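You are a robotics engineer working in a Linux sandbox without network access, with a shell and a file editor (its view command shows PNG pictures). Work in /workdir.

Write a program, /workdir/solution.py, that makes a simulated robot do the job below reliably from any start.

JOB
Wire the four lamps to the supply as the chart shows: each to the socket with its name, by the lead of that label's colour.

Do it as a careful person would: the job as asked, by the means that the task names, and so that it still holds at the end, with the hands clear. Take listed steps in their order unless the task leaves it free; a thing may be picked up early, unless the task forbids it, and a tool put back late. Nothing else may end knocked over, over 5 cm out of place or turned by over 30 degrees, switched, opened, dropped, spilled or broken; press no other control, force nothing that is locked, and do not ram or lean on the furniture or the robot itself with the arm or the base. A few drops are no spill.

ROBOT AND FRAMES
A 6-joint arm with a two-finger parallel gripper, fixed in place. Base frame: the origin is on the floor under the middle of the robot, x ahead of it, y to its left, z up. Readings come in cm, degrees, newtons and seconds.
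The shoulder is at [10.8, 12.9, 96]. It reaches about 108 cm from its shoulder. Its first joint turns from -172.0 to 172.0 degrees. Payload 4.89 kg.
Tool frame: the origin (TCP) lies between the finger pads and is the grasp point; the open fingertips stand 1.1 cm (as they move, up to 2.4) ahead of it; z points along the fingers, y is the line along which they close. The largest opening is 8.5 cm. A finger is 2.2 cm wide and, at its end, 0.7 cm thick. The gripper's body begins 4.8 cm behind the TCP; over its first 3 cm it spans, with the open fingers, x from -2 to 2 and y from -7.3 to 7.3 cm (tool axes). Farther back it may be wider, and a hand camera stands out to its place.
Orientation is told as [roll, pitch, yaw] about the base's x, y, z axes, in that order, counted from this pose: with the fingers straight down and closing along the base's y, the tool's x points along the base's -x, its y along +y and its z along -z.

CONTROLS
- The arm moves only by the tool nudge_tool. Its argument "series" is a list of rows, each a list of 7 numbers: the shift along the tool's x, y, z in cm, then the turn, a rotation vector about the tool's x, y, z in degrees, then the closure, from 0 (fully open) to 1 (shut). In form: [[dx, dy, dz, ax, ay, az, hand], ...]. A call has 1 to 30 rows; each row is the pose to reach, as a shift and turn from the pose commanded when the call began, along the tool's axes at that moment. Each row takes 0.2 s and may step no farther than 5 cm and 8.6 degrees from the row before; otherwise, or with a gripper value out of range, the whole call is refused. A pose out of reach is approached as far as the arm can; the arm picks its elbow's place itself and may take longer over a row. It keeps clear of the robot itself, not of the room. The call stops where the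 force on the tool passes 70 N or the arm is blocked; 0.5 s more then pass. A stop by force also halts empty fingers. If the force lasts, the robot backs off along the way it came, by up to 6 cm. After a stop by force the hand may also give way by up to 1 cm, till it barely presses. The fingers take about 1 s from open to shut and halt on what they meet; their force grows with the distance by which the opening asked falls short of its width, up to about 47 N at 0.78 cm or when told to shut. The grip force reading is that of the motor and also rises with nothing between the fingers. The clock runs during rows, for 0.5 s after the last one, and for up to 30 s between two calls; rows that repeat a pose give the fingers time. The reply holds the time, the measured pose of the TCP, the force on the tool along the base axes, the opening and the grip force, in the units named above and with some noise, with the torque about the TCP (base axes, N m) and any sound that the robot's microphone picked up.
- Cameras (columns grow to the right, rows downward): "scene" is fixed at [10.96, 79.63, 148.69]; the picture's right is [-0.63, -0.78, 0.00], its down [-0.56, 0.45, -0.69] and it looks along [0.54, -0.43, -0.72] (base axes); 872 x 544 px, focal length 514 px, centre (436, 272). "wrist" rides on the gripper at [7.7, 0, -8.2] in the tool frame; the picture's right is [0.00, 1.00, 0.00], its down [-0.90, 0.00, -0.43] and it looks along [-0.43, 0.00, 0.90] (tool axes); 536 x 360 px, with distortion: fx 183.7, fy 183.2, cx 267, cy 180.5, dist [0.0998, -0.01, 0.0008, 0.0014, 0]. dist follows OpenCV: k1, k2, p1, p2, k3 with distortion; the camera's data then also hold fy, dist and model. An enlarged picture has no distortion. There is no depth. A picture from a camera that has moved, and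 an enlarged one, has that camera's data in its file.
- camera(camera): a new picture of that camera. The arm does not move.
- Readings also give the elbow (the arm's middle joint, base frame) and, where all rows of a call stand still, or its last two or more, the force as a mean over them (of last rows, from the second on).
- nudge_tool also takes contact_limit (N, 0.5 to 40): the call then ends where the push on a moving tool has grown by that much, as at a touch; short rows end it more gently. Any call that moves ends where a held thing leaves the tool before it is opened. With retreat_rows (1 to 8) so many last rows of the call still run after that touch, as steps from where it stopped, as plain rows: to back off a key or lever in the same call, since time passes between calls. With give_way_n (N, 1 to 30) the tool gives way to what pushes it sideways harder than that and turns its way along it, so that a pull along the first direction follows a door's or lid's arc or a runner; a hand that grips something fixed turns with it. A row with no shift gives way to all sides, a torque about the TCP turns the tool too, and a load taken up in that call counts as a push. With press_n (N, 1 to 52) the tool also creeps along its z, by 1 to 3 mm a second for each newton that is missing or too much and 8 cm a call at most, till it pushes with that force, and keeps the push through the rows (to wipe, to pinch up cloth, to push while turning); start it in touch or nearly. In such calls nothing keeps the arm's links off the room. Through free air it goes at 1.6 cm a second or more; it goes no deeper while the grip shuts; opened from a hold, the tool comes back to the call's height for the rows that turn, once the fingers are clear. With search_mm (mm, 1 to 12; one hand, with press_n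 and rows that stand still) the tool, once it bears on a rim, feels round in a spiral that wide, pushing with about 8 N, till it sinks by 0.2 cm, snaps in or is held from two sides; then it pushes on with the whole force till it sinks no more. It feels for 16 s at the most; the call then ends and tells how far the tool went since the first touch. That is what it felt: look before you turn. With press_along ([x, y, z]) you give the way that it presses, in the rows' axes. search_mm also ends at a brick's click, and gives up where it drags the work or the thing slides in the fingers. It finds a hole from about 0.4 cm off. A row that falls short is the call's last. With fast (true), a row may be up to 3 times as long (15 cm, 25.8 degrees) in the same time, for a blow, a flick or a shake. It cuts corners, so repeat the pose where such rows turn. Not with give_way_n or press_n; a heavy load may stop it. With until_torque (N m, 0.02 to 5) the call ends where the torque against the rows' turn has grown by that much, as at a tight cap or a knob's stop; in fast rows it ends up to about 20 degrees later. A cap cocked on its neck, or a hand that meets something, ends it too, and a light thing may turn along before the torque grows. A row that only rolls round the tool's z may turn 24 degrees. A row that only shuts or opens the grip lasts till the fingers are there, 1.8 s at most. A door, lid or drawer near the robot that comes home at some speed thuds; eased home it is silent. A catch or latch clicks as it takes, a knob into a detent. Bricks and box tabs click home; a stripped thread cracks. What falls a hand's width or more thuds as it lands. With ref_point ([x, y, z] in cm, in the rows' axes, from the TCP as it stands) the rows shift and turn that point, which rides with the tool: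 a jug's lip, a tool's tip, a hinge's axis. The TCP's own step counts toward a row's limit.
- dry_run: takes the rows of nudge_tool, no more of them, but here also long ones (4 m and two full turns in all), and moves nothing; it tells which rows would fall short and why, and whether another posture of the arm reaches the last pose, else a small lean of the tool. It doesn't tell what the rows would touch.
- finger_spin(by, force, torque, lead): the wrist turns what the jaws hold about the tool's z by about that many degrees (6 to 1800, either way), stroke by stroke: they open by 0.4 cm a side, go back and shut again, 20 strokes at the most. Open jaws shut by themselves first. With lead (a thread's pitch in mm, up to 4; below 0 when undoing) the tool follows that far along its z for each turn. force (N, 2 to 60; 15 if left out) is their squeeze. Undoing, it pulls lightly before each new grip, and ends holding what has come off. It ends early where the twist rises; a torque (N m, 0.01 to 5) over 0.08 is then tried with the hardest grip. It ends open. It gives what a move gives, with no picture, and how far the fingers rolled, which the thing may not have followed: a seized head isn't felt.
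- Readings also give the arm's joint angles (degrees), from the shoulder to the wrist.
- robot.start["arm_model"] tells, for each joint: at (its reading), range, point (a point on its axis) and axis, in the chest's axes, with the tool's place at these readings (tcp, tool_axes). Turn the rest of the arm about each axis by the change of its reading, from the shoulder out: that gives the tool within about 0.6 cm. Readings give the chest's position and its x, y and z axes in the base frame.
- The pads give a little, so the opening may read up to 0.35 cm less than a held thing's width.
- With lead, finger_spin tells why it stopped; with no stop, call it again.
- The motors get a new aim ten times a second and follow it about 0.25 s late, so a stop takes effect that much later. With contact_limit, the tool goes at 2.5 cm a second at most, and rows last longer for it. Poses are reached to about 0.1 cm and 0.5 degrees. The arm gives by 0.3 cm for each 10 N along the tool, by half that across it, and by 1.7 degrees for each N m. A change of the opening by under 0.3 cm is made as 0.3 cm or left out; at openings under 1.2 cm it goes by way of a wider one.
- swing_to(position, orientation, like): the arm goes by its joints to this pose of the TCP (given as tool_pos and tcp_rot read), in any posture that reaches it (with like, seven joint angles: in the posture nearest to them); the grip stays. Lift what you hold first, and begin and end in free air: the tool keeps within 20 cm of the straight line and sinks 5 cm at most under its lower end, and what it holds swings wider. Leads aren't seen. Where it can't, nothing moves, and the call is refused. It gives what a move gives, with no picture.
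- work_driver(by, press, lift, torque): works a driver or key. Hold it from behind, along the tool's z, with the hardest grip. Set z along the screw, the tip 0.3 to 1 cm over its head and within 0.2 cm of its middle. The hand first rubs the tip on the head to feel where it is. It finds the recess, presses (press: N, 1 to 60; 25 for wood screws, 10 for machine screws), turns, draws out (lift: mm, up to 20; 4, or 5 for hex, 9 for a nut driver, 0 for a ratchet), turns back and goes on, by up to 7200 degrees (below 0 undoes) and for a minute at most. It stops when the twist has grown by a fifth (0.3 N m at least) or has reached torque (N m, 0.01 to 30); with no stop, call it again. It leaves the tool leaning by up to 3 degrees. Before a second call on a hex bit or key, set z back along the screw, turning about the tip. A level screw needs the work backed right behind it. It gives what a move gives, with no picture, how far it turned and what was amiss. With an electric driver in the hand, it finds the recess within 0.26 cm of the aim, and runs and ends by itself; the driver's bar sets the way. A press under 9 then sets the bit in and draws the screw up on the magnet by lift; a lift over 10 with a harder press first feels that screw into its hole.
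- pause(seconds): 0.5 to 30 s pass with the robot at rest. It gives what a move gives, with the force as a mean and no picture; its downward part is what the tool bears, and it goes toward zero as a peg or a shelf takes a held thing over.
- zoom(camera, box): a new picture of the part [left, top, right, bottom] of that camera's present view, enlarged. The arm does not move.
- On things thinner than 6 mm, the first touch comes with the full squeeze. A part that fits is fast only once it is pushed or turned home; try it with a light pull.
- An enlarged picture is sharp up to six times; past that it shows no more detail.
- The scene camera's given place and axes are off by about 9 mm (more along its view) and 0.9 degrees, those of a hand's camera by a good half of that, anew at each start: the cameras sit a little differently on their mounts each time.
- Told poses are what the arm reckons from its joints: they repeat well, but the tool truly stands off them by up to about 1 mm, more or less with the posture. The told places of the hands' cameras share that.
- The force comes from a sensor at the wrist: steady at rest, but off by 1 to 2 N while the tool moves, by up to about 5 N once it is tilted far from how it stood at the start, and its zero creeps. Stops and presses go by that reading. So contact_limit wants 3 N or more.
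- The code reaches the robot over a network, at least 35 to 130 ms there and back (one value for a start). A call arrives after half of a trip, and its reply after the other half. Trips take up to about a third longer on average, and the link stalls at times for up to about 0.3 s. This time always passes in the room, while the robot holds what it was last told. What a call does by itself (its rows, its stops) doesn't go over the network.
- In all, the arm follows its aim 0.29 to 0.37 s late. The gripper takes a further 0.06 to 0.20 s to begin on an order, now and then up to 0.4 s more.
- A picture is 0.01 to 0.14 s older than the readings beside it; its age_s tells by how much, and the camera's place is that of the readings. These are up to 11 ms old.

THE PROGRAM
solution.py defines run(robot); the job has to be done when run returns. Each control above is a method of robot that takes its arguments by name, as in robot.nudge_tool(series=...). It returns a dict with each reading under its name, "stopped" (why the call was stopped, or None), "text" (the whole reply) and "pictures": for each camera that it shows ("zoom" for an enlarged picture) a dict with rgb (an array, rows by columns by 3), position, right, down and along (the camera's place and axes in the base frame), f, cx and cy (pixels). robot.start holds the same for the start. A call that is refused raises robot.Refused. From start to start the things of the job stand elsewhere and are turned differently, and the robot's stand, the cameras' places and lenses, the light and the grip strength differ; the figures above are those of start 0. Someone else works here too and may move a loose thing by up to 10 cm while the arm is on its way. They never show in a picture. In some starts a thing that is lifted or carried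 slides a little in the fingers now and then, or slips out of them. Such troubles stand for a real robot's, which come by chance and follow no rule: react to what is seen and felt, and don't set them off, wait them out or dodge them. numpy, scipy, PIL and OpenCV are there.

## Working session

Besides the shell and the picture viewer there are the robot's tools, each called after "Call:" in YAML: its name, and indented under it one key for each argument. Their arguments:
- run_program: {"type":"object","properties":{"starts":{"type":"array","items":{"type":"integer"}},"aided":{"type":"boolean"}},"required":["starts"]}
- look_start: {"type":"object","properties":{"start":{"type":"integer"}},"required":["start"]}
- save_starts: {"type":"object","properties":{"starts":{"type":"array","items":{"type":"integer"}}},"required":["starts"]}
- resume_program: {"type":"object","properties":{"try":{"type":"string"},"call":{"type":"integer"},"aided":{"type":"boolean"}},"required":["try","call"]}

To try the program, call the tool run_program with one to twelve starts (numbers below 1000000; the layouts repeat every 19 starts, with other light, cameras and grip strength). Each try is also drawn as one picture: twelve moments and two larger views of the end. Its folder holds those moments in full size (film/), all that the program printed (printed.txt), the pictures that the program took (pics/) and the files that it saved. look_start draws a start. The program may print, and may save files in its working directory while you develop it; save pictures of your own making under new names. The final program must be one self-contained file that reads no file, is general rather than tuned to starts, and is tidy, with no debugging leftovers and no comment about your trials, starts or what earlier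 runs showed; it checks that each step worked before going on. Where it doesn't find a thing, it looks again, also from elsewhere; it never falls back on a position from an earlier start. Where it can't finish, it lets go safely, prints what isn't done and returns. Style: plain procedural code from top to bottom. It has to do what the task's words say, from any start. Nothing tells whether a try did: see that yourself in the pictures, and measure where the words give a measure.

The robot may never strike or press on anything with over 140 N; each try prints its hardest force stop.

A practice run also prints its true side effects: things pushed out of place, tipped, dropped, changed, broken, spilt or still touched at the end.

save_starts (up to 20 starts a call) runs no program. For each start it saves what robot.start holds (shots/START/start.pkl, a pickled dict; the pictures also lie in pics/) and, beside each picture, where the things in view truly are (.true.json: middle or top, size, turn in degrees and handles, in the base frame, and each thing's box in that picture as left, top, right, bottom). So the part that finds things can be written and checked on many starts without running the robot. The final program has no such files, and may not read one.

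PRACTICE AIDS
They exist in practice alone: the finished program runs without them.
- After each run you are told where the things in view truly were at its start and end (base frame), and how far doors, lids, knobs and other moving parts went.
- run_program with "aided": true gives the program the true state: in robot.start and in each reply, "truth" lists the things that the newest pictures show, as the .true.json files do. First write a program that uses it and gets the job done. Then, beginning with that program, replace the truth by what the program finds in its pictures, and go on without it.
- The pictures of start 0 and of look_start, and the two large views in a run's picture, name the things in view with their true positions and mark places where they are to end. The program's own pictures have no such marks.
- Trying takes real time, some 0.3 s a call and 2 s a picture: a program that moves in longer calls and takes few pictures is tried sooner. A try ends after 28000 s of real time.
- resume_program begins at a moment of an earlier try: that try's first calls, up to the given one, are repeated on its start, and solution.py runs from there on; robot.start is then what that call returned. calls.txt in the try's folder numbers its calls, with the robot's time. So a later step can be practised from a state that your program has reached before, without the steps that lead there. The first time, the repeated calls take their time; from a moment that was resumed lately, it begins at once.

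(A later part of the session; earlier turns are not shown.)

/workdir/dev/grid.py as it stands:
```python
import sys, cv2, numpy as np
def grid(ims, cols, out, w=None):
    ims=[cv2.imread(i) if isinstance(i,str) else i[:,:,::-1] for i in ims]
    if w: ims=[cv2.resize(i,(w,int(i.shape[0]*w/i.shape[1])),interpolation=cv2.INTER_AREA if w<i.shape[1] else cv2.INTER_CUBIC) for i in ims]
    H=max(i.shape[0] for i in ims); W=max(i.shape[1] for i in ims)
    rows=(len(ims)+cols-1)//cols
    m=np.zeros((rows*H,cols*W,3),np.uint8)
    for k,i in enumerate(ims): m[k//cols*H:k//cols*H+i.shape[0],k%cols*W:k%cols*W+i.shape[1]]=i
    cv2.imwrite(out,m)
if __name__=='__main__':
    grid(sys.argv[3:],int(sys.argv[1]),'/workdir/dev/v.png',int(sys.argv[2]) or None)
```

Call:
run_program:
  starts: [150,151,152,153,154,155,156,157,158,159,160,161]

```text
start 150: the program ran to its end; ended at 820 s after 437 calls; force stops 0; side effects: none; picture: runs/051_start150/film.png
truly, at the start (base frame, cm): blue test lead middle [27.2, 82.5, 74.3]; blue plug middle [21.9, 70.8, 74.7], turned -13.0 degrees; blue plug middle [26.6, 69.7, 74.7], turned -13.0 degrees; red test lead middle [37.3, 72.4, 74.3]; red plug middle [28.4, 63.1, 74.7], turned -33.0 degrees; red plug middle [32.4, 60.5, 74.7], turned -33.0 degrees; green test lead middle [61.7, 22.3, 74.4]; green plug middle [50.0, 16.0, 74.7], turned -33.0 degrees; green plug middle [54.0, 13.4, 74.7], turned -33.0 degrees; yellow test lead middle [70.8, 15.6, 74.3]; yellow plug middle [66.6, 3.5, 74.7], turned -9.0 degrees; yellow plug middle [71.3, 2.8, 74.7], turned -9.0 degrees
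truly, at the end (base frame, cm): blue test lead middle [56.9, 37.2, 87.4]; blue plug middle [64.4, 33.2, 78.7], turned -45.0 degrees; blue plug middle [49.2, 30.8, 79.5], turned -46.0 degrees; red test lead middle [51.2, 46.7, 82.7]; red plug middle [40.7, 39.3, 79.5], turned -46.0 degrees; red plug middle [58.7, 38.9, 78.7], turned -44.0 degrees; green test lead middle [60.7, 36.3, 83.8]; green plug middle [53.0, 44.6, 78.7], turned -46.0 degrees; green plug middle [53.4, 26.6, 79.5], turned -45.0 degrees; yellow test lead middle [51.8, 42.1, 86.7]; yellow plug middle [44.9, 35.0, 79.5], turned -44.0 degrees; yellow plug middle [47.4, 50.2, 78.7], turned -46.0 degrees

start 151: the program ran to its end; ended at 1018 s after 551 calls; force stops 0; side effects: none; picture: runs/051_start151/film.png
truly, at the start (base frame, cm): blue test lead middle [40.2, 84.1, 74.3]; blue plug middle [28.8, 78.1, 74.7], turned -52.0 degrees; blue plug middle [31.7, 74.4, 74.7], turned -52.0 degrees; red test lead middle [54.1, 78.4, 74.3]; red plug middle [44.5, 69.8, 74.7], turned -37.0 degrees; red plug middle [48.3, 66.9, 74.7], turned -37.0 degrees; green test lead middle [66.4, 36.2, 74.3]; green plug middle [53.9, 32.9, 74.7], turned -33.0 degrees; green plug middle [57.9, 30.3, 74.7], turned -33.0 degrees; yellow test lead middle [78.7, 27.9, 74.3]; yellow plug middle [66.9, 22.8, 74.7], turned -56.0 degrees; yellow plug middle [69.6, 18.8, 74.7], turned -56.0 degrees
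truly, at the end (base frame, cm): blue test lead middle [64.0, 51.7, 86.8]; blue plug middle [71.4, 47.4, 78.7], turned -45.0 degrees; blue plug middle [56.2, 44.9, 79.5], turned -45.0 degrees; red test lead middle [57.6, 59.3, 84.8]; red plug middle [65.7, 53.1, 78.7], turned -44.0 degrees; red plug middle [47.7, 53.4, 79.5], turned -46.0 degrees; green test lead middle [67.4, 47.5, 80.7]; green plug middle [60.1, 58.7, 78.7], turned -46.0 degrees; green plug middle [60.5, 40.7, 79.5], turned -44.0 degrees; yellow test lead middle [59.1, 56.4, 86.2]; yellow plug middle [52.0, 49.2, 79.5], turned -45.0 degrees; yellow plug middle [54.4, 64.4, 78.7], turned -46.0 degrees

start 152: the program ran to its end; ended at 856 s after 475 calls; force stops 0; side effects: none; picture: runs/051_start152/film.png
truly, at the start (base frame, cm): blue test lead middle [44.8, 64.2, 74.3]; blue plug middle [32.5, 60.3, 74.7], turned -62.0 degrees; blue plug middle [34.8, 56.1, 74.7], turned -62.0 degrees; red test lead middle [58.2, 64.2, 74.3]; red plug middle [47.3, 58.2, 74.7], turned -36.0 degrees; red plug middle [51.2, 55.4, 74.7], turned -36.0 degrees; green test lead middle [85.2, 26.1, 74.3]; green plug middle [73.8, 20.1, 74.7], turned -51.0 degrees; green plug middle [76.8, 16.3, 74.7], turned -51.0 degrees; yellow test lead middle [97.7, 15.3, 74.3]; yellow plug middle [87.8, 7.1, 74.7], turned -40.0 degrees; yellow plug middle [91.5, 4.1, 74.7], turned -40.0 degrees
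truly, at the end (base frame, cm): blue test lead middle [66.8, 34.8, 85.5]; blue plug middle [74.9, 29.7, 78.7], turned -45.0 degrees; blue plug middle [59.8, 27.2, 79.5], turned -45.0 degrees; red test lead middle [63.5, 42.2, 82.7]; red plug middle [51.3, 35.7, 79.5], turned -45.0 degrees; red plug middle [69.3, 35.4, 78.7], turned -44.0 degrees; green test lead middle [71.4, 33.6, 83.7]; green plug middle [63.7, 41.0, 78.7], turned -47.0 degrees; green plug middle [64.0, 23.0, 79.5], turned -44.0 degrees; yellow test lead middle [63.1, 38.6, 84.9]; yellow plug middle [55.5, 31.5, 79.5], turned -45.0 degrees; yellow plug middle [58.0, 46.6, 78.7], turned -45.0 degrees

start 153: the program ran to its end; ended at 738 s after 395 calls; force stops 0; side effects: none; picture: runs/051_start153/film.png
truly, at the start (base frame, cm): blue test lead middle [34.6, 74.3, 74.3]; blue plug middle [22.6, 69.8, 74.7], turned -59.0 degrees; blue plug middle [25.0, 65.7, 74.7], turned -59.0 degrees; red test lead middle [44.5, 72.0, 74.3]; red plug middle [33.4, 65.5, 74.7], turned -49.0 degrees; red plug middle [36.5, 61.9, 74.7], turned -49.0 degrees; green test lead middle [75.4, 40.3, 74.3]; green plug middle [66.8, 30.3, 74.7], turned -15.0 degrees; green plug middle [71.4, 29.1, 74.7], turned -15.0 degrees; yellow test lead middle [80.3, 20.5, 74.3]; yellow plug middle [69.0, 14.4, 74.7], turned -51.0 degrees; yellow plug middle [72.1, 10.7, 74.7], turned -51.0 degrees
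truly, at the end (base frame, cm): blue test lead middle [59.7, 49.0, 85.1]; blue plug middle [67.9, 43.8, 78.7], turned -44.0 degrees; blue plug middle [52.7, 41.4, 79.5], turned -45.0 degrees; red test lead middle [54.8, 57.2, 83.2]; red plug middle [44.2, 49.9, 79.5], turned -45.0 degrees; red plug middle [62.2, 49.5, 78.7], turned -43.0 degrees; green test lead middle [64.1, 47.3, 83.9]; green plug middle [56.6, 55.2, 78.7], turned -45.0 degrees; green plug middle [57.0, 37.1, 79.5], turned -44.0 degrees; yellow test lead middle [56.2, 52.5, 84.4]; yellow plug middle [48.5, 45.6, 79.5], turned -44.0 degrees; yellow plug middle [50.9, 60.8, 78.7], turned -45.0 degrees

start 154: the program ran to its end; ended at 914 s after 499 calls; force stops 0; side effects: none; picture: runs/051_start154/film.png
truly, at the start (base frame, cm): blue test lead middle [26.5, 83.2, 74.3]; blue plug middle [18.7, 73.0, 74.7], turned -26.0 degrees; blue plug middle [23.0, 70.9, 74.7], turned -26.0 degrees; red test lead middle [43.8, 65.6, 74.3]; red plug middle [33.7, 58.3, 74.7], turned -51.0 degrees; red plug middle [36.8, 54.6, 74.7], turned -51.0 degrees; green test lead middle [61.1, 28.2, 74.3]; green plug middle [50.9, 19.8, 74.7], turned -15.0 degrees; green plug middle [55.5, 18.5, 74.7], turned -15.0 degrees; yellow test lead middle [82.4, 25.9, 74.3]; yellow plug middle [78.2, 13.8, 74.7], turned -9.0 degrees; yellow plug middle [82.9, 13.1, 74.7], turned -9.0 degrees
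truly, at the end (base frame, cm): blue test lead middle [53.2, 40.6, 87.6]; blue plug middle [60.8, 36.8, 78.7], turned -45.0 degrees; blue plug middle [45.6, 34.3, 79.5], turned -45.0 degrees; red test lead middle [47.5, 50.1, 82.7]; red plug middle [37.2, 42.8, 79.5], turned -46.0 degrees; red plug middle [55.2, 42.4, 78.7], turned -44.0 degrees; green test lead middle [56.9, 39.4, 83.6]; green plug middle [49.5, 48.1, 78.7], turned -46.0 degrees; green plug middle [49.9, 30.1, 79.5], turned -44.0 degrees; yellow test lead middle [48.2, 45.8, 87.0]; yellow plug middle [41.4, 38.6, 79.5], turned -45.0 degrees; yellow plug middle [43.8, 53.7, 78.7], turned -46.0 degrees

start 155: the program ran to its end; ended at 825 s after 461 calls; force stops 0; side effects: none; picture: runs/051_start155/film.png
truly, at the start (base frame, cm): blue test lead middle [47.1, 73.5, 74.3]; blue plug middle [38.2, 64.2, 74.7], turned -33.0 degrees; blue plug middle [42.2, 61.6, 74.7], turned -33.0 degrees; red test lead middle [46.0, 59.3, 74.3]; red plug middle [35.6, 51.4, 74.7], turned -35.0 degrees; red plug middle [39.5, 48.6, 74.7], turned -35.0 degrees; green test lead middle [80.5, 28.9, 74.3]; green plug middle [72.3, 19.0, 74.7], turned -29.0 degrees; green plug middle [76.5, 16.7, 74.7], turned -29.0 degrees; yellow test lead middle [100.3, 17.9, 74.3]; yellow plug middle [87.6, 16.1, 74.7], turned -71.0 degrees; yellow plug middle [89.1, 11.6, 74.7], turned -71.0 degrees
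truly, at the end (base frame, cm): blue test lead middle [66.9, 41.7, 85.0]; blue plug middle [74.9, 36.7, 78.7], turned -45.0 degrees; blue plug middle [59.8, 34.3, 79.5], turned -45.0 degrees; red test lead middle [62.1, 50.2, 83.5]; red plug middle [51.3, 42.8, 79.5], turned -45.0 degrees; red plug middle [69.3, 42.4, 78.7], turned -44.0 degrees; green test lead middle [71.4, 40.5, 83.6]; green plug middle [63.7, 48.1, 78.7], turned -46.0 degrees; green plug middle [64.0, 30.1, 79.5], turned -44.0 degrees; yellow test lead middle [63.1, 45.7, 85.0]; yellow plug middle [55.5, 38.6, 79.5], turned -45.0 degrees; yellow plug middle [58.0, 53.7, 78.7], turned -46.0 degrees

start 156: the program ran to its end; ended at 815 s after 439 calls; force stops 0; side effects: none; picture: runs/051_start156/film.png
truly, at the start (base frame, cm): blue test lead middle [28.6, 80.5, 74.3]; blue plug middle [19.2, 71.7, 74.7], turned -36.0 degrees; blue plug middle [23.1, 68.9, 74.7], turned -36.0 degrees; red test lead middle [26.9, 63.4, 74.3]; red plug middle [19.5, 52.9, 74.7], turned -25.0 degrees; red plug middle [23.8, 50.9, 74.7], turned -25.0 degrees; green test lead middle [58.8, 33.0, 74.3]; green plug middle [47.5, 25.9, 74.7], turned -30.0 degrees; green plug middle [51.7, 23.5, 74.7], turned -30.0 degrees; yellow test lead middle [74.8, 30.6, 74.3]; yellow plug middle [63.5, 24.6, 74.7], turned -51.0 degrees; yellow plug middle [66.5, 20.8, 74.7], turned -51.0 degrees
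truly, at the end (base frame, cm): blue test lead middle [53.3, 48.1, 86.8]; blue plug middle [60.8, 43.8, 78.7], turned -45.0 degrees; blue plug middle [45.6, 41.4, 79.5], turned -45.0 degrees; red test lead middle [47.4, 57.2, 82.4]; red plug middle [37.1, 49.9, 79.5], turned -46.0 degrees; red plug middle [55.2, 49.5, 78.7], turned -44.0 degrees; green test lead middle [57.2, 47.1, 83.6]; green plug middle [49.5, 55.2, 78.7], turned -47.0 degrees; green plug middle [49.9, 37.1, 79.5], turned -44.0 degrees; yellow test lead middle [48.3, 53.0, 86.4]; yellow plug middle [41.4, 45.6, 79.5], turned -45.0 degrees; yellow plug middle [43.8, 60.8, 78.7], turned -46.0 degrees

start 157: the program ran to its end; ended at 26 s after 21 calls; force stops 0; side effects: none; picture: runs/051_start157/film.png
truly, at the start (base frame, cm): blue test lead middle [44.7, 73.7, 74.4]; blue plug middle [31.9, 73.7, 74.7], turned -80.0 degrees; blue plug middle [32.8, 69.0, 74.7], turned -80.0 degrees; red test lead middle [49.9, 73.1, 74.3]; red plug middle [38.8, 66.7, 74.8], turned -48.0 degrees; red plug middle [41.9, 62.9, 74.7], turned -53.0 degrees; green test lead middle [83.4, 39.8, 74.5]; green plug middle [71.6, 34.3, 74.7], turned -53.0 degrees; green plug middle [74.3, 30.9, 74.8], turned -59.0 degrees; yellow test lead middle [82.5, 34.3, 74.5]; yellow plug middle [78.9, 22.3, 74.7], turned -6.0 degrees; yellow plug middle [83.7, 21.2, 74.7], turned -6.0 degrees
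truly, at the end (base frame, cm): blue test lead middle [44.7, 73.7, 74.4]; blue plug middle [31.9, 73.7, 74.7], turned -80.0 degrees; blue plug middle [32.8, 69.0, 74.7], turned -80.0 degrees; red test lead middle [49.9, 73.1, 74.3]; red plug middle [38.8, 66.7, 74.8], turned -48.0 degrees; green test lead middle [83.4, 39.8, 74.5]; green plug middle [71.6, 34.3, 74.7], turned -53.0 degrees; green plug middle [74.3, 30.9, 74.8], turned -59.0 degrees; yellow test lead middle [82.5, 34.3, 74.5]; yellow plug middle [78.9, 22.3, 74.7], turned -6.0 degrees; yellow plug middle [83.7, 21.2, 74.7], turned -6.0 degrees
The supply and the lamps were not found.
Not done: the red lead is not in its supply socket.
Not done: the red lead is not in its lamp socket.
Not done: the yellow lead is not in its supply socket.
Not done: the yellow lead is not in its lamp socket.
Not done: the green lead is not in its supply socket.
Not done: the green lead is not in its lamp socket.
Not done: the blue lead is not in its supply socket.
Not done: the blue lead is not in its lamp socket.

start 158: the program ran to its end; ended at 895 s after 485 calls; force stops 0; side effects: none; picture: runs/051_start158/film.png
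truly, at the start (base frame, cm): blue test lead middle [35.8, 83.5, 74.3]; blue plug middle [25.3, 76.0, 74.7], turned -43.0 degrees; blue plug middle [28.8, 72.7, 74.7], turned -43.0 degrees; red test lead middle [54.1, 81.7, 74.3]; red plug middle [43.0, 75.4, 74.7], turned -50.0 degrees; red plug middle [46.1, 71.7, 74.7], turned -50.0 degrees; green test lead middle [75.1, 38.5, 74.3]; green plug middle [63.6, 32.6, 74.7], turned -52.0 degrees; green plug middle [66.6, 28.9, 74.7], turned -52.0 degrees; yellow test lead middle [83.7, 29.0, 74.3]; yellow plug middle [72.6, 22.5, 74.7], turned -49.0 degrees; yellow plug middle [75.8, 18.9, 74.7], turned -49.0 degrees
truly, at the end (base frame, cm): blue test lead middle [59.7, 56.1, 85.1]; blue plug middle [67.9, 50.9, 78.7], turned -46.0 degrees; blue plug middle [52.7, 48.4, 79.5], turned -45.0 degrees; red test lead middle [55.1, 63.9, 81.7]; red plug middle [44.2, 56.9, 79.5], turned -46.0 degrees; red plug middle [62.2, 56.6, 78.7], turned -43.0 degrees; green test lead middle [64.2, 54.8, 83.7]; green plug middle [56.5, 62.2, 78.7], turned -46.0 degrees; green plug middle [56.9, 44.2, 79.5], turned -45.0 degrees; yellow test lead middle [55.7, 60.6, 84.6]; yellow plug middle [48.4, 52.7, 79.5], turned -45.0 degrees; yellow plug middle [50.9, 67.9, 78.7], turned -45.0 degrees

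start 159: the program ran to its end; ended at 892 s after 497 calls; force stops 0; side effects: none; picture: runs/051_start159/film.png
truly, at the start (base frame, cm): blue test lead middle [31.9, 66.4, 74.3]; blue plug middle [26.0, 55.0, 74.7], turned -16.0 degrees; blue plug middle [30.6, 53.6, 74.7], turned -16.0 degrees; red test lead middle [50.0, 63.3, 74.3]; red plug middle [40.1, 55.9, 74.7], turned -32.0 degrees; red plug middle [44.2, 53.4, 74.7], turned -32.0 degrees; green test lead middle [67.4, 18.3, 74.3]; green plug middle [59.0, 8.0, 74.7], turned -11.0 degrees; green plug middle [63.7, 7.1, 74.7], turned -11.0 degrees; yellow test lead middle [90.6, 13.1, 74.3]; yellow plug middle [78.9, 7.9, 74.7], turned -56.0 degrees; yellow plug middle [81.6, 4.0, 74.7], turned -56.0 degrees
truly, at the end (base frame, cm): blue test lead middle [59.9, 34.7, 85.2]; blue plug middle [67.9, 29.7, 78.7], turned -45.0 degrees; blue plug middle [52.7, 27.2, 79.5], turned -45.0 degrees; red test lead middle [56.8, 40.2, 81.2]; red plug middle [44.2, 35.7, 79.5], turned 135.0 degrees; red plug middle [62.2, 35.4, 78.7], turned -43.0 degrees; green test lead middle [64.1, 32.7, 83.4]; green plug middle [56.6, 41.0, 78.7], turned -46.0 degrees; green plug middle [56.9, 23.0, 79.5], turned -44.0 degrees; yellow test lead middle [56.2, 38.5, 84.7]; yellow plug middle [48.5, 31.5, 79.5], turned -45.0 degrees; yellow plug middle [50.9, 46.7, 78.7], turned -46.0 degrees

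start 160: the program ran to its end; ended at 986 s after 498 calls; force stops 0; side effects: none; picture: runs/051_start160/film.png
truly, at the start (base frame, cm): blue test lead middle [33.8, 73.9, 74.3]; blue plug middle [25.6, 63.9, 74.7], turned -28.0 degrees; blue plug middle [29.9, 61.7, 74.7], turned -28.0 degrees; red test lead middle [47.5, 75.7, 74.3]; red plug middle [38.5, 69.0, 74.7], turned -67.0 degrees; red plug middle [40.4, 64.6, 74.7], turned -67.0 degrees; green test lead middle [62.5, 37.8, 74.3]; green plug middle [50.1, 33.2, 74.7], turned -45.0 degrees; green plug middle [53.5, 29.7, 74.7], turned -45.0 degrees; yellow test lead middle [73.3, 32.0, 74.3]; yellow plug middle [63.5, 23.7, 74.7], turned -39.0 degrees; yellow plug middle [67.2, 20.7, 74.7], turned -39.0 degrees
truly, at the end (base frame, cm): blue test lead middle [59.7, 55.8, 85.9]; blue plug middle [67.9, 50.9, 78.7], turned -45.0 degrees; blue plug middle [52.7, 48.5, 79.5], turned -45.0 degrees; red test lead middle [53.1, 64.3, 83.5]; red plug middle [44.2, 57.0, 79.5], turned -46.0 degrees; red plug middle [62.2, 56.6, 78.7], turned -44.0 degrees; green test lead middle [64.2, 54.2, 83.5]; green plug middle [56.5, 62.2, 78.7], turned -46.0 degrees; green plug middle [56.9, 44.2, 79.5], turned -44.0 degrees; yellow test lead middle [56.2, 59.6, 84.8]; yellow plug middle [48.4, 52.7, 79.5], turned -45.0 degrees; yellow plug middle [50.9, 67.9, 78.7], turned -46.0 degrees

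start 161: the program ran to its end; ended at 871 s after 494 calls; force stops 0; side effects: none; picture: runs/051_start161/film.png
truly, at the start (base frame, cm): blue test lead middle [36.1, 65.6, 74.3]; blue plug middle [26.6, 56.8, 74.7], turned -36.0 degrees; blue plug middle [30.5, 54.0, 74.7], turned -36.0 degrees; red test lead middle [42.4, 53.4, 74.3]; red plug middle [33.3, 46.4, 74.7], turned -63.0 degrees; red plug middle [35.5, 42.1, 74.7], turned -63.0 degrees; green test lead middle [84.8, 40.2, 74.3]; green plug middle [75.0, 31.3, 74.7], turned -14.0 degrees; green plug middle [79.6, 30.1, 74.7], turned -14.0 degrees; yellow test lead middle [77.5, 23.9, 74.3]; yellow plug middle [67.7, 15.6, 74.7], turned -6.0 degrees; yellow plug middle [72.5, 15.2, 74.7], turned -6.0 degrees
truly, at the end (base frame, cm): blue test lead middle [63.3, 45.2, 85.9]; blue plug middle [71.4, 40.3, 78.7], turned -45.0 degrees; blue plug middle [56.2, 37.8, 79.5], turned -45.0 degrees; red test lead middle [54.5, 52.2, 82.0]; red plug middle [47.7, 46.3, 79.5], turned -45.0 degrees; red plug middle [65.7, 46.0, 78.7], turned -43.0 degrees; green test lead middle [65.9, 39.5, 85.2]; green plug middle [60.1, 51.6, 78.7], turned -45.0 degrees; green plug middle [60.4, 33.5, 79.5], turned -45.0 degrees; yellow test lead middle [59.4, 50.7, 84.9]; yellow plug middle [52.0, 42.1, 79.5], turned -44.0 degrees; yellow plug middle [54.4, 57.2, 78.7], turned -45.0 degrees
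```

```bash
cd /workdir; cat runs/051_start157/calls.txt; ls runs/051_start157/pics; python3 - <<'E'
from PIL import Image
import glob
fs=sorted(glob.glob('runs/051_start157/pics/*.png'))
print(fs,[Image.open(f).size for f in fs])
ims=[Image.open(f).convert('RGB').resize((480,310)) for f in fs]
W=Image.new('RGB',(1920,310*((len(ims)+3)//4)))
for i,m in enumerate(ims): W.paste(m,((i%4)*480,(i//4)*310))
W.save('dev/v.png')
E
```

```text
1 0.1 s zoom
2 0.4 s zoom
3 5.3 s nudge_tool
4 5.4 s zoom
5 5.5 s zoom
6 5.8 s zoom
7 6.0 s zoom
8 6.2 s zoom
9 6.4 s zoom
10 6.6 s zoom
11 6.8 s zoom
12 12.3 s nudge_tool
13 12.4 s zoom
14 14.8 s nudge_tool
15 14.9 s zoom
16 18.5 s nudge_tool
17 18.6 s zoom
18 23.2 s nudge_tool
19 23.3 s zoom
20 25.7 s nudge_tool
21 25.8 s zoom
000_scene.json
000_scene.png
000_wrist.json
000_wrist.png
001_zoom.json
001_zoom.png
002_zoom.json
002_zoom.png
005_zoom.json
005_zoom.png
006_zoom.json
006_zoom.png
007_zoom.json
007_zoom.png
008_zoom.json
008_zoom.png
009_zoom.json
009_zoom.png
010_zoom.json
010_zoom.png
011_zoom.json
011_zoom.png
012_zoom.json
012_zoom.png
015_zoom.json
015_zoom.png
017_zoom.json
017_zoom.png
020_zoom.json
020_zoom.png
022_zoom.json
022_zoom.png
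025_zoom.json
025_zoom.png
['runs/051_start157/pics/000_scene.png', 'runs/051_start157/pics/000_wrist.png', 'runs/051_start157/pics/001_zoom.png', 'runs/051_start157/pics/002_zoom.png', 'runs/051_start157/pics/005_zoom.png', 'runs/051_start157/pics/006_zoom.png', 'runs/051_start157/pics/007_zoom.png', 'runs/051_start157/pics/008_zoom.png', 'runs/051_start157/pics/009_zoom.png', 'runs/051_start157/pics/010_zoom.png', 'runs/051_start157/pics/011_zoom.png', 'runs/051_start157/pics/012_zoom.png', 'runs/051_start157/pics/015_zoom.png', 'runs/051_start157/pics/017_zoom.png', 'runs/051_start157/pics/020_zoom.png', 'runs/051_start157/pics/022_zoom.png', 'runs/051_start157/pics/025_zoom.png'] [(872, 544), (536, 360), (872, 544), (872, 544), (536, 357), (872, 544), (872, 544), (872, 544), (872, 544), (872, 544), (872, 544), (872, 544), (536, 357), (536, 357), (536, 357), (536, 357), (536, 357)]
```

View /workdir/dev/v.png

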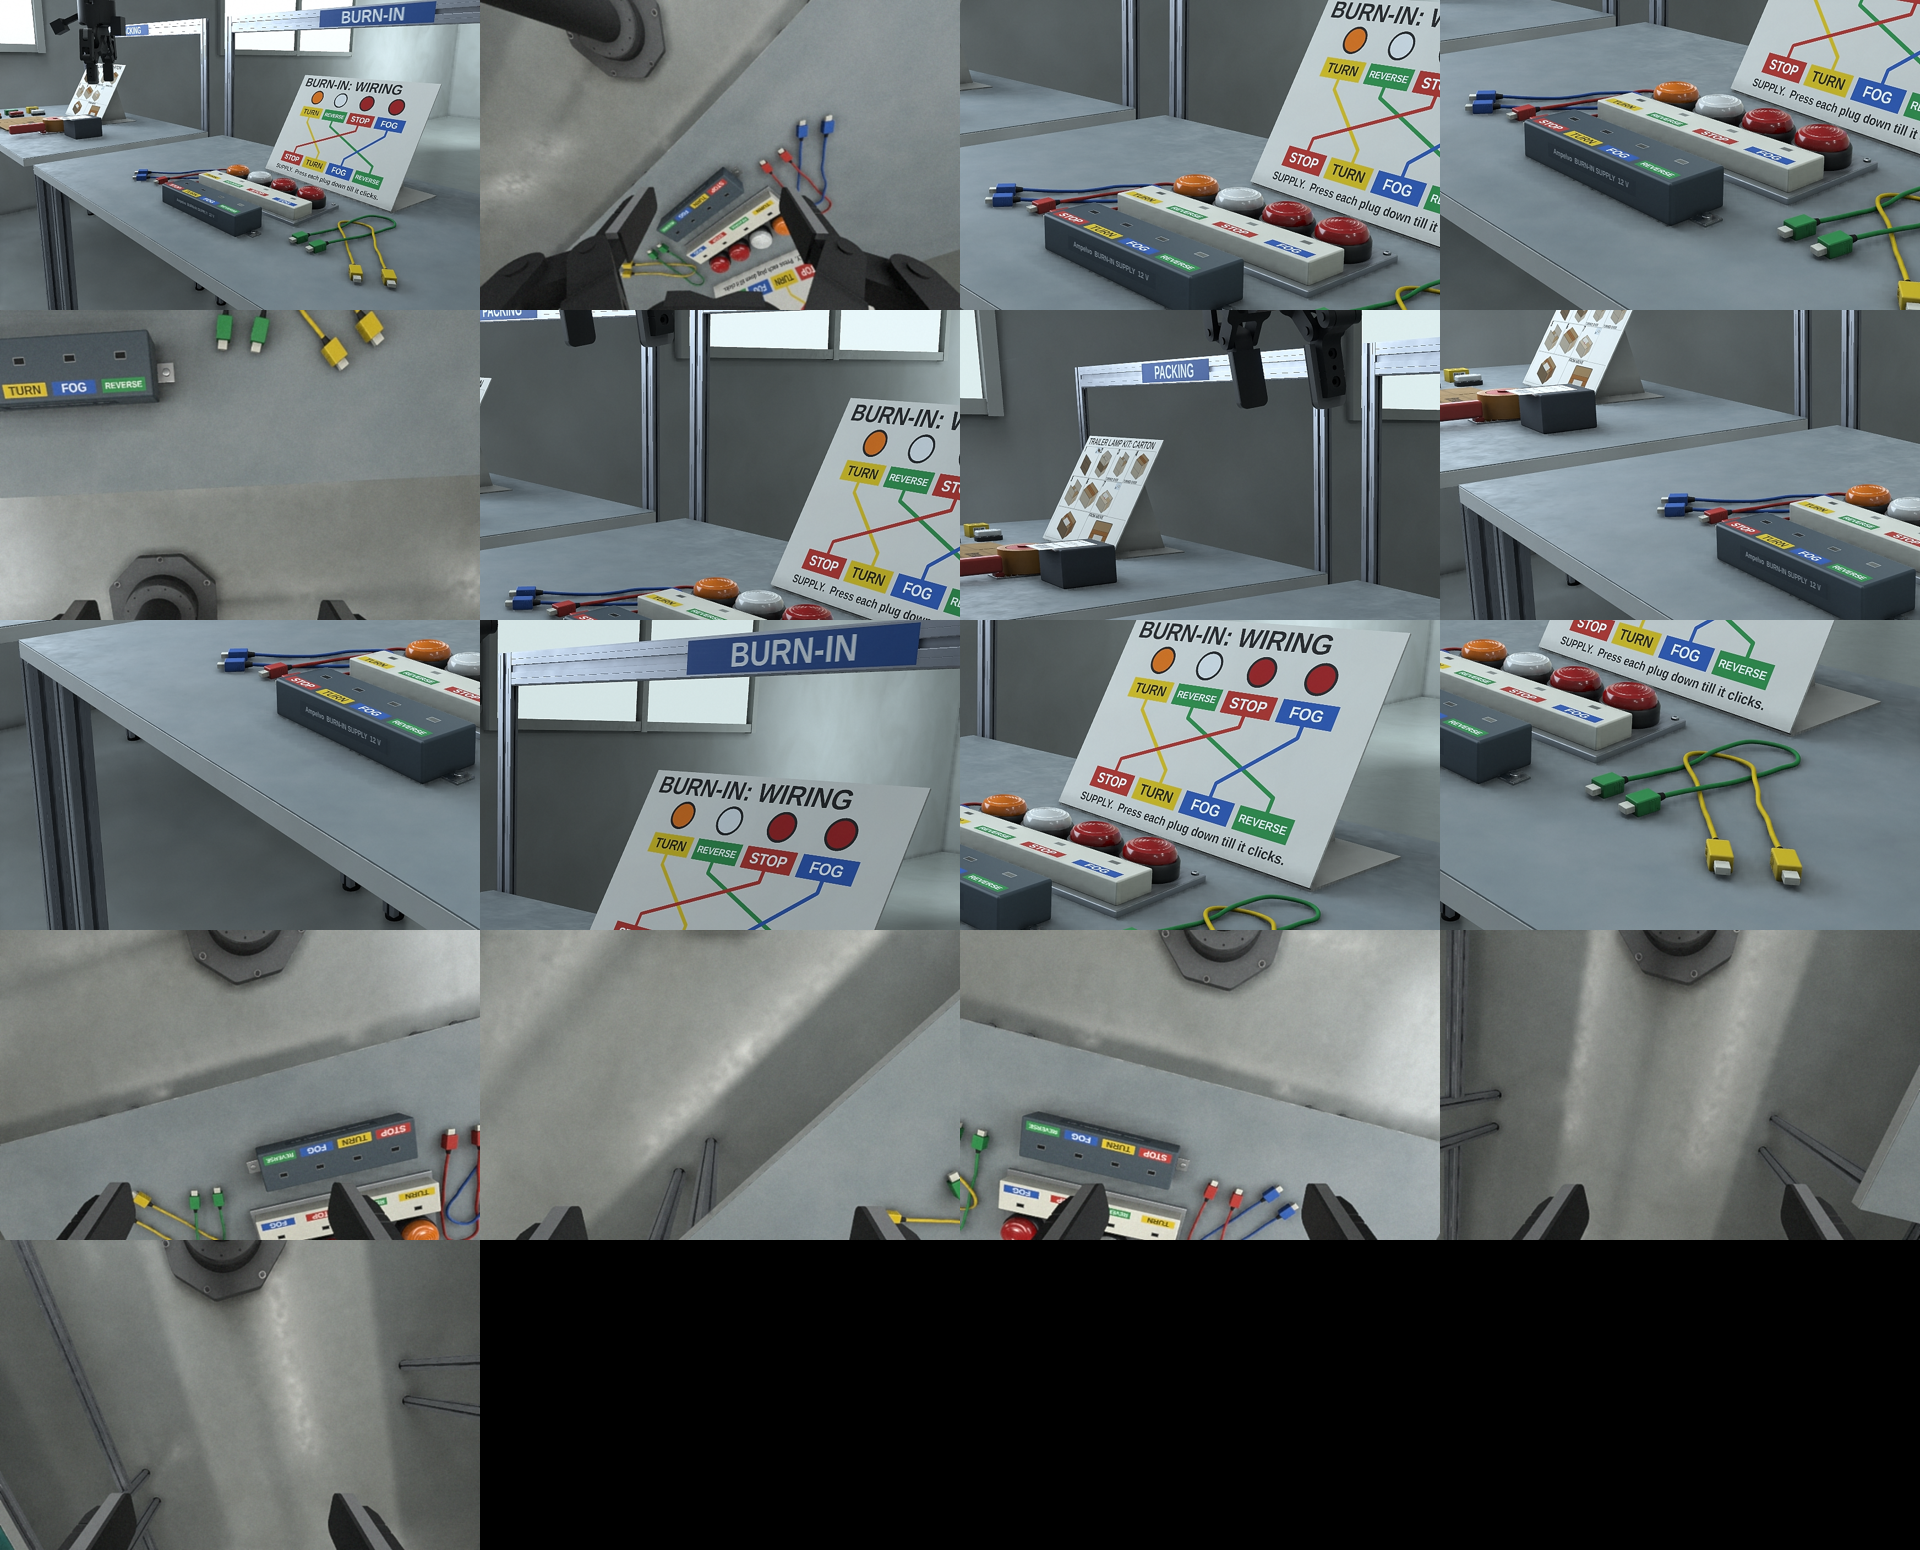

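Call:
save_starts:
  starts: [157,1001,1002,1003,1004,1005,1006,1007,1008,1009,1010,1011,1012,1013,1014,1015,1016,1017,1018,1019]

```text
shots/157: start.pkl, pics/000_scene.true.json, pics/000_wrist.true.json
shots/1001: start.pkl, pics/000_scene.true.json, pics/000_wrist.true.json
shots/1002: start.pkl, pics/000_scene.true.json, pics/000_wrist.true.json
shots/1003: start.pkl, pics/000_scene.true.json, pics/000_wrist.true.json
shots/1004: start.pkl, pics/000_scene.true.json, pics/000_wrist.true.json
shots/1005: start.pkl, pics/000_scene.true.json, pics/000_wrist.true.json
shots/1006: start.pkl, pics/000_scene.true.json, pics/000_wrist.true.json
shots/1007: start.pkl, pics/000_scene.true.json, pics/000_wrist.true.json
shots/1008: start.pkl, pics/000_scene.true.json, pics/000_wrist.true.json
shots/1009: start.pkl, pics/000_scene.true.json, pics/000_wrist.true.json
shots/1010: start.pkl, pics/000_scene.true.json, pics/000_wrist.true.json
shots/1011: start.pkl, pics/000_scene.true.json, pics/000_wrist.true.json
shots/1012: start.pkl, pics/000_scene.true.json, pics/000_wrist.true.json
shots/1013: start.pkl, pics/000_scene.true.json, pics/000_wrist.true.json
shots/1014: start.pkl, pics/000_scene.true.json, pics/000_wrist.true.json
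shots/1015: start.pkl, pics/000_scene.true.json, pics/000_wrist.true.json
shots/1016: start.pkl, pics/000_scene.true.json, pics/000_wrist.true.json
shots/1017: start.pkl, pics/000_scene.true.json, pics/000_wrist.true.json
shots/1018: start.pkl, pics/000_scene.true.json, pics/000_wrist.true.json
shots/1019: start.pkl, pics/000_scene.true.json, pics/000_wrist.true.json
```

Call:
save_starts:
  starts: [1020,1021,1022,1023,1024,1025,1026,1027,1028,1029,1030,1031,1032,1033,1034,1035,1036,1037,1038,1039]

```text
shots/1020: start.pkl, pics/000_scene.true.json, pics/000_wrist.true.json
shots/1021: start.pkl, pics/000_scene.true.json, pics/000_wrist.true.json
shots/1022: start.pkl, pics/000_scene.true.json, pics/000_wrist.true.json
shots/1023: start.pkl, pics/000_scene.true.json, pics/000_wrist.true.json
shots/1024: start.pkl, pics/000_scene.true.json, pics/000_wrist.true.json
shots/1025: start.pkl, pics/000_scene.true.json, pics/000_wrist.true.json
shots/1026: start.pkl, pics/000_scene.true.json, pics/000_wrist.true.json
shots/1027: start.pkl, pics/000_scene.true.json, pics/000_wrist.true.json
shots/1028: start.pkl, pics/000_scene.true.json, pics/000_wrist.true.json
shots/1029: start.pkl, pics/000_scene.true.json, pics/000_wrist.true.json
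shots/1030: start.pkl, pics/000_scene.true.json, pics/000_wrist.true.json
shots/1031: start.pkl, pics/000_scene.true.json, pics/000_wrist.true.json
shots/1032: start.pkl, pics/000_scene.true.json, pics/000_wrist.true.json
shots/1033: start.pkl, pics/000_scene.true.json, pics/000_wrist.true.json
shots/1034: start.pkl, pics/000_scene.true.json, pics/000_wrist.true.json
shots/1035: start.pkl, pics/000_scene.true.json, pics/000_wrist.true.json
shots/1036: start.pkl, pics/000_scene.true.json, pics/000_wrist.true.json
shots/1037: start.pkl, pics/000_scene.true.json, pics/000_wrist.true.json
shots/1038: start.pkl, pics/000_scene.true.json, pics/000_wrist.true.json
shots/1039: start.pkl, pics/000_scene.true.json, pics/000_wrist.true.json
```

Call:
save_starts:
  starts: [1040,1041,1042,1043,1044,1045,1046,1047,1048,1049,1050,1051,1052,1053,1054,1055,1056,1057,1058,1059]

```text
shots/1040: start.pkl, pics/000_scene.true.json, pics/000_wrist.true.json
shots/1041: start.pkl, pics/000_scene.true.json, pics/000_wrist.true.json
shots/1042: start.pkl, pics/000_scene.true.json, pics/000_wrist.true.json
shots/1043: start.pkl, pics/000_scene.true.json, pics/000_wrist.true.json
shots/1044: start.pkl, pics/000_scene.true.json, pics/000_wrist.true.json
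shots/1045: start.pkl, pics/000_scene.true.json, pics/000_wrist.true.json
shots/1046: start.pkl, pics/000_scene.true.json, pics/000_wrist.true.json
shots/1047: start.pkl, pics/000_scene.true.json, pics/000_wrist.true.json
shots/1048: start.pkl, pics/000_scene.true.json, pics/000_wrist.true.json
shots/1049: start.pkl, pics/000_scene.true.json, pics/000_wrist.true.json
shots/1050: start.pkl, pics/000_scene.true.json, pics/000_wrist.true.json
shots/1051: start.pkl, pics/000_scene.true.json, pics/000_wrist.true.json
shots/1052: start.pkl, pics/000_scene.true.json, pics/000_wrist.true.json
shots/1053: start.pkl, pics/000_scene.true.json, pics/000_wrist.true.json
shots/1054: start.pkl, pics/000_scene.true.json, pics/000_wrist.true.json
shots/1055: start.pkl, pics/000_scene.true.json, pics/000_wrist.true.json
shots/1056: start.pkl, pics/000_scene.true.json, pics/000_wrist.true.json
shots/1057: start.pkl, pics/000_scene.true.json, pics/000_wrist.true.json
shots/1058: start.pkl, pics/000_scene.true.json, pics/000_wrist.true.json
shots/1059: start.pkl, pics/000_scene.true.json, pics/000_wrist.true.json
```

```bash
cd /workdir; ls shots | wc -l; ls shots/157 shots/157/pics; cat dev/load.py; cat shots/157/pics/*scene*.true.json | head -c 1500; cat runs/051_start157/pics/001_zoom.json
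```

```text
98
shots/157:
pics
start.pkl

shots/157/pics:
000_scene.json
000_scene.png
000_scene.true.json
000_wrist.json
000_wrist.png
000_wrist.true.json
import glob, pickle, json, sys, time
sys.path.insert(0,'/workdir/dev')
from grid import grid
exec(compile(''.join(open(f).read() for f in sorted(glob.glob('/workdir/src/*.py'))),'sol','exec'))
np.set_printoptions(precision=2,suppress=True,linewidth=200)
{"time_s": 0.0, "things": [{"name": "blue test lead", "centre": [44.7, 73.7, 74.4], "corners": [[52.8, 77.2, 74.6], [34.0, 74.1, 74.7], [34.8, 69.4, 74.7], [53.4, 73.0, 74.3]], "top_z": 74.7, "box": [273, 297, 402, 314]}, {"name": "blue plug", "centre": [31.9, 73.7, 74.7], "size": [1.8, 1.4, 4.6], "yaw": -80.0, "tilt": 90, "foot_top_z": [74.0, 75.4], "box": [244, 297, 275, 308]}, {"name": "blue plug", "centre": [32.8, 69.0, 74.7], "size": [1.8, 1.4, 4.6], "yaw": -80.0, "tilt": 90, "foot_top_z": [74.0, 75.4], "box": [241, 305, 273, 318]}, {"name": "red test lead", "centre": [49.9, 73.1, 74.3], "corners": [[54.0, 80.5, 74.2], [40.4, 68.1, 74.8], [43.6, 64.1, 74.7], [57.4, 77.3, 74.2]], "top_z": 74.8, "box": [309, 296, 412, 321]}, {"name": "red plug", "centre": [38.8, 66.7, 74.8], "size": [1.8, 1.4, 4.6], "yaw": -48.0, "tilt": 88, "foot_top_z": [74.0, 75.5], "box": [278, 309, 309, 324]}, {"name": "red plug", "centre": [41.9, 62.9, 74.7], "size": [1.8, 1.4, 4.6], "yaw": -53.0, "tilt": 90, "foot_top_z": [74.0, 75.4]}, {"name": "green test lead", "centre": [83.4, 39.8, 74.5], "corners": [[89.1, 46.0, 74.6], [73.3, 35.6, 74.7], [76.1, 32.0, 74.9], [91.8, 43.2, 74.3]], "top_z": 74.9, "box": [563, 377, 720, 428]}, {"name": "green plug", "centre": [71.6, 34.3, 74.7], "size": [1.8, 1.4, 4.6], "yaw": -53.0, "tilt": 90, "foot_top_z": [74.0, 75.4], "box": [524, 405, 564, 429]}, {"name":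 "green plug", "centre": [74.3, 30.9, 74.8], "size": [1.8, 1.4, 4.6], "yaw": -59.0, "tilt": 87, "foot_top{"position": [62.86, -35.95, 105.63], "right": [0.9996, 0.0266, 0.0], "down": [0.006, -0.2246, -0.9744], "along": [-0.0259, 0.9741, -0.2247], "f": 1494.6, "cx": 436.0, "cy": 272.0, "age_s": 0.116}
```

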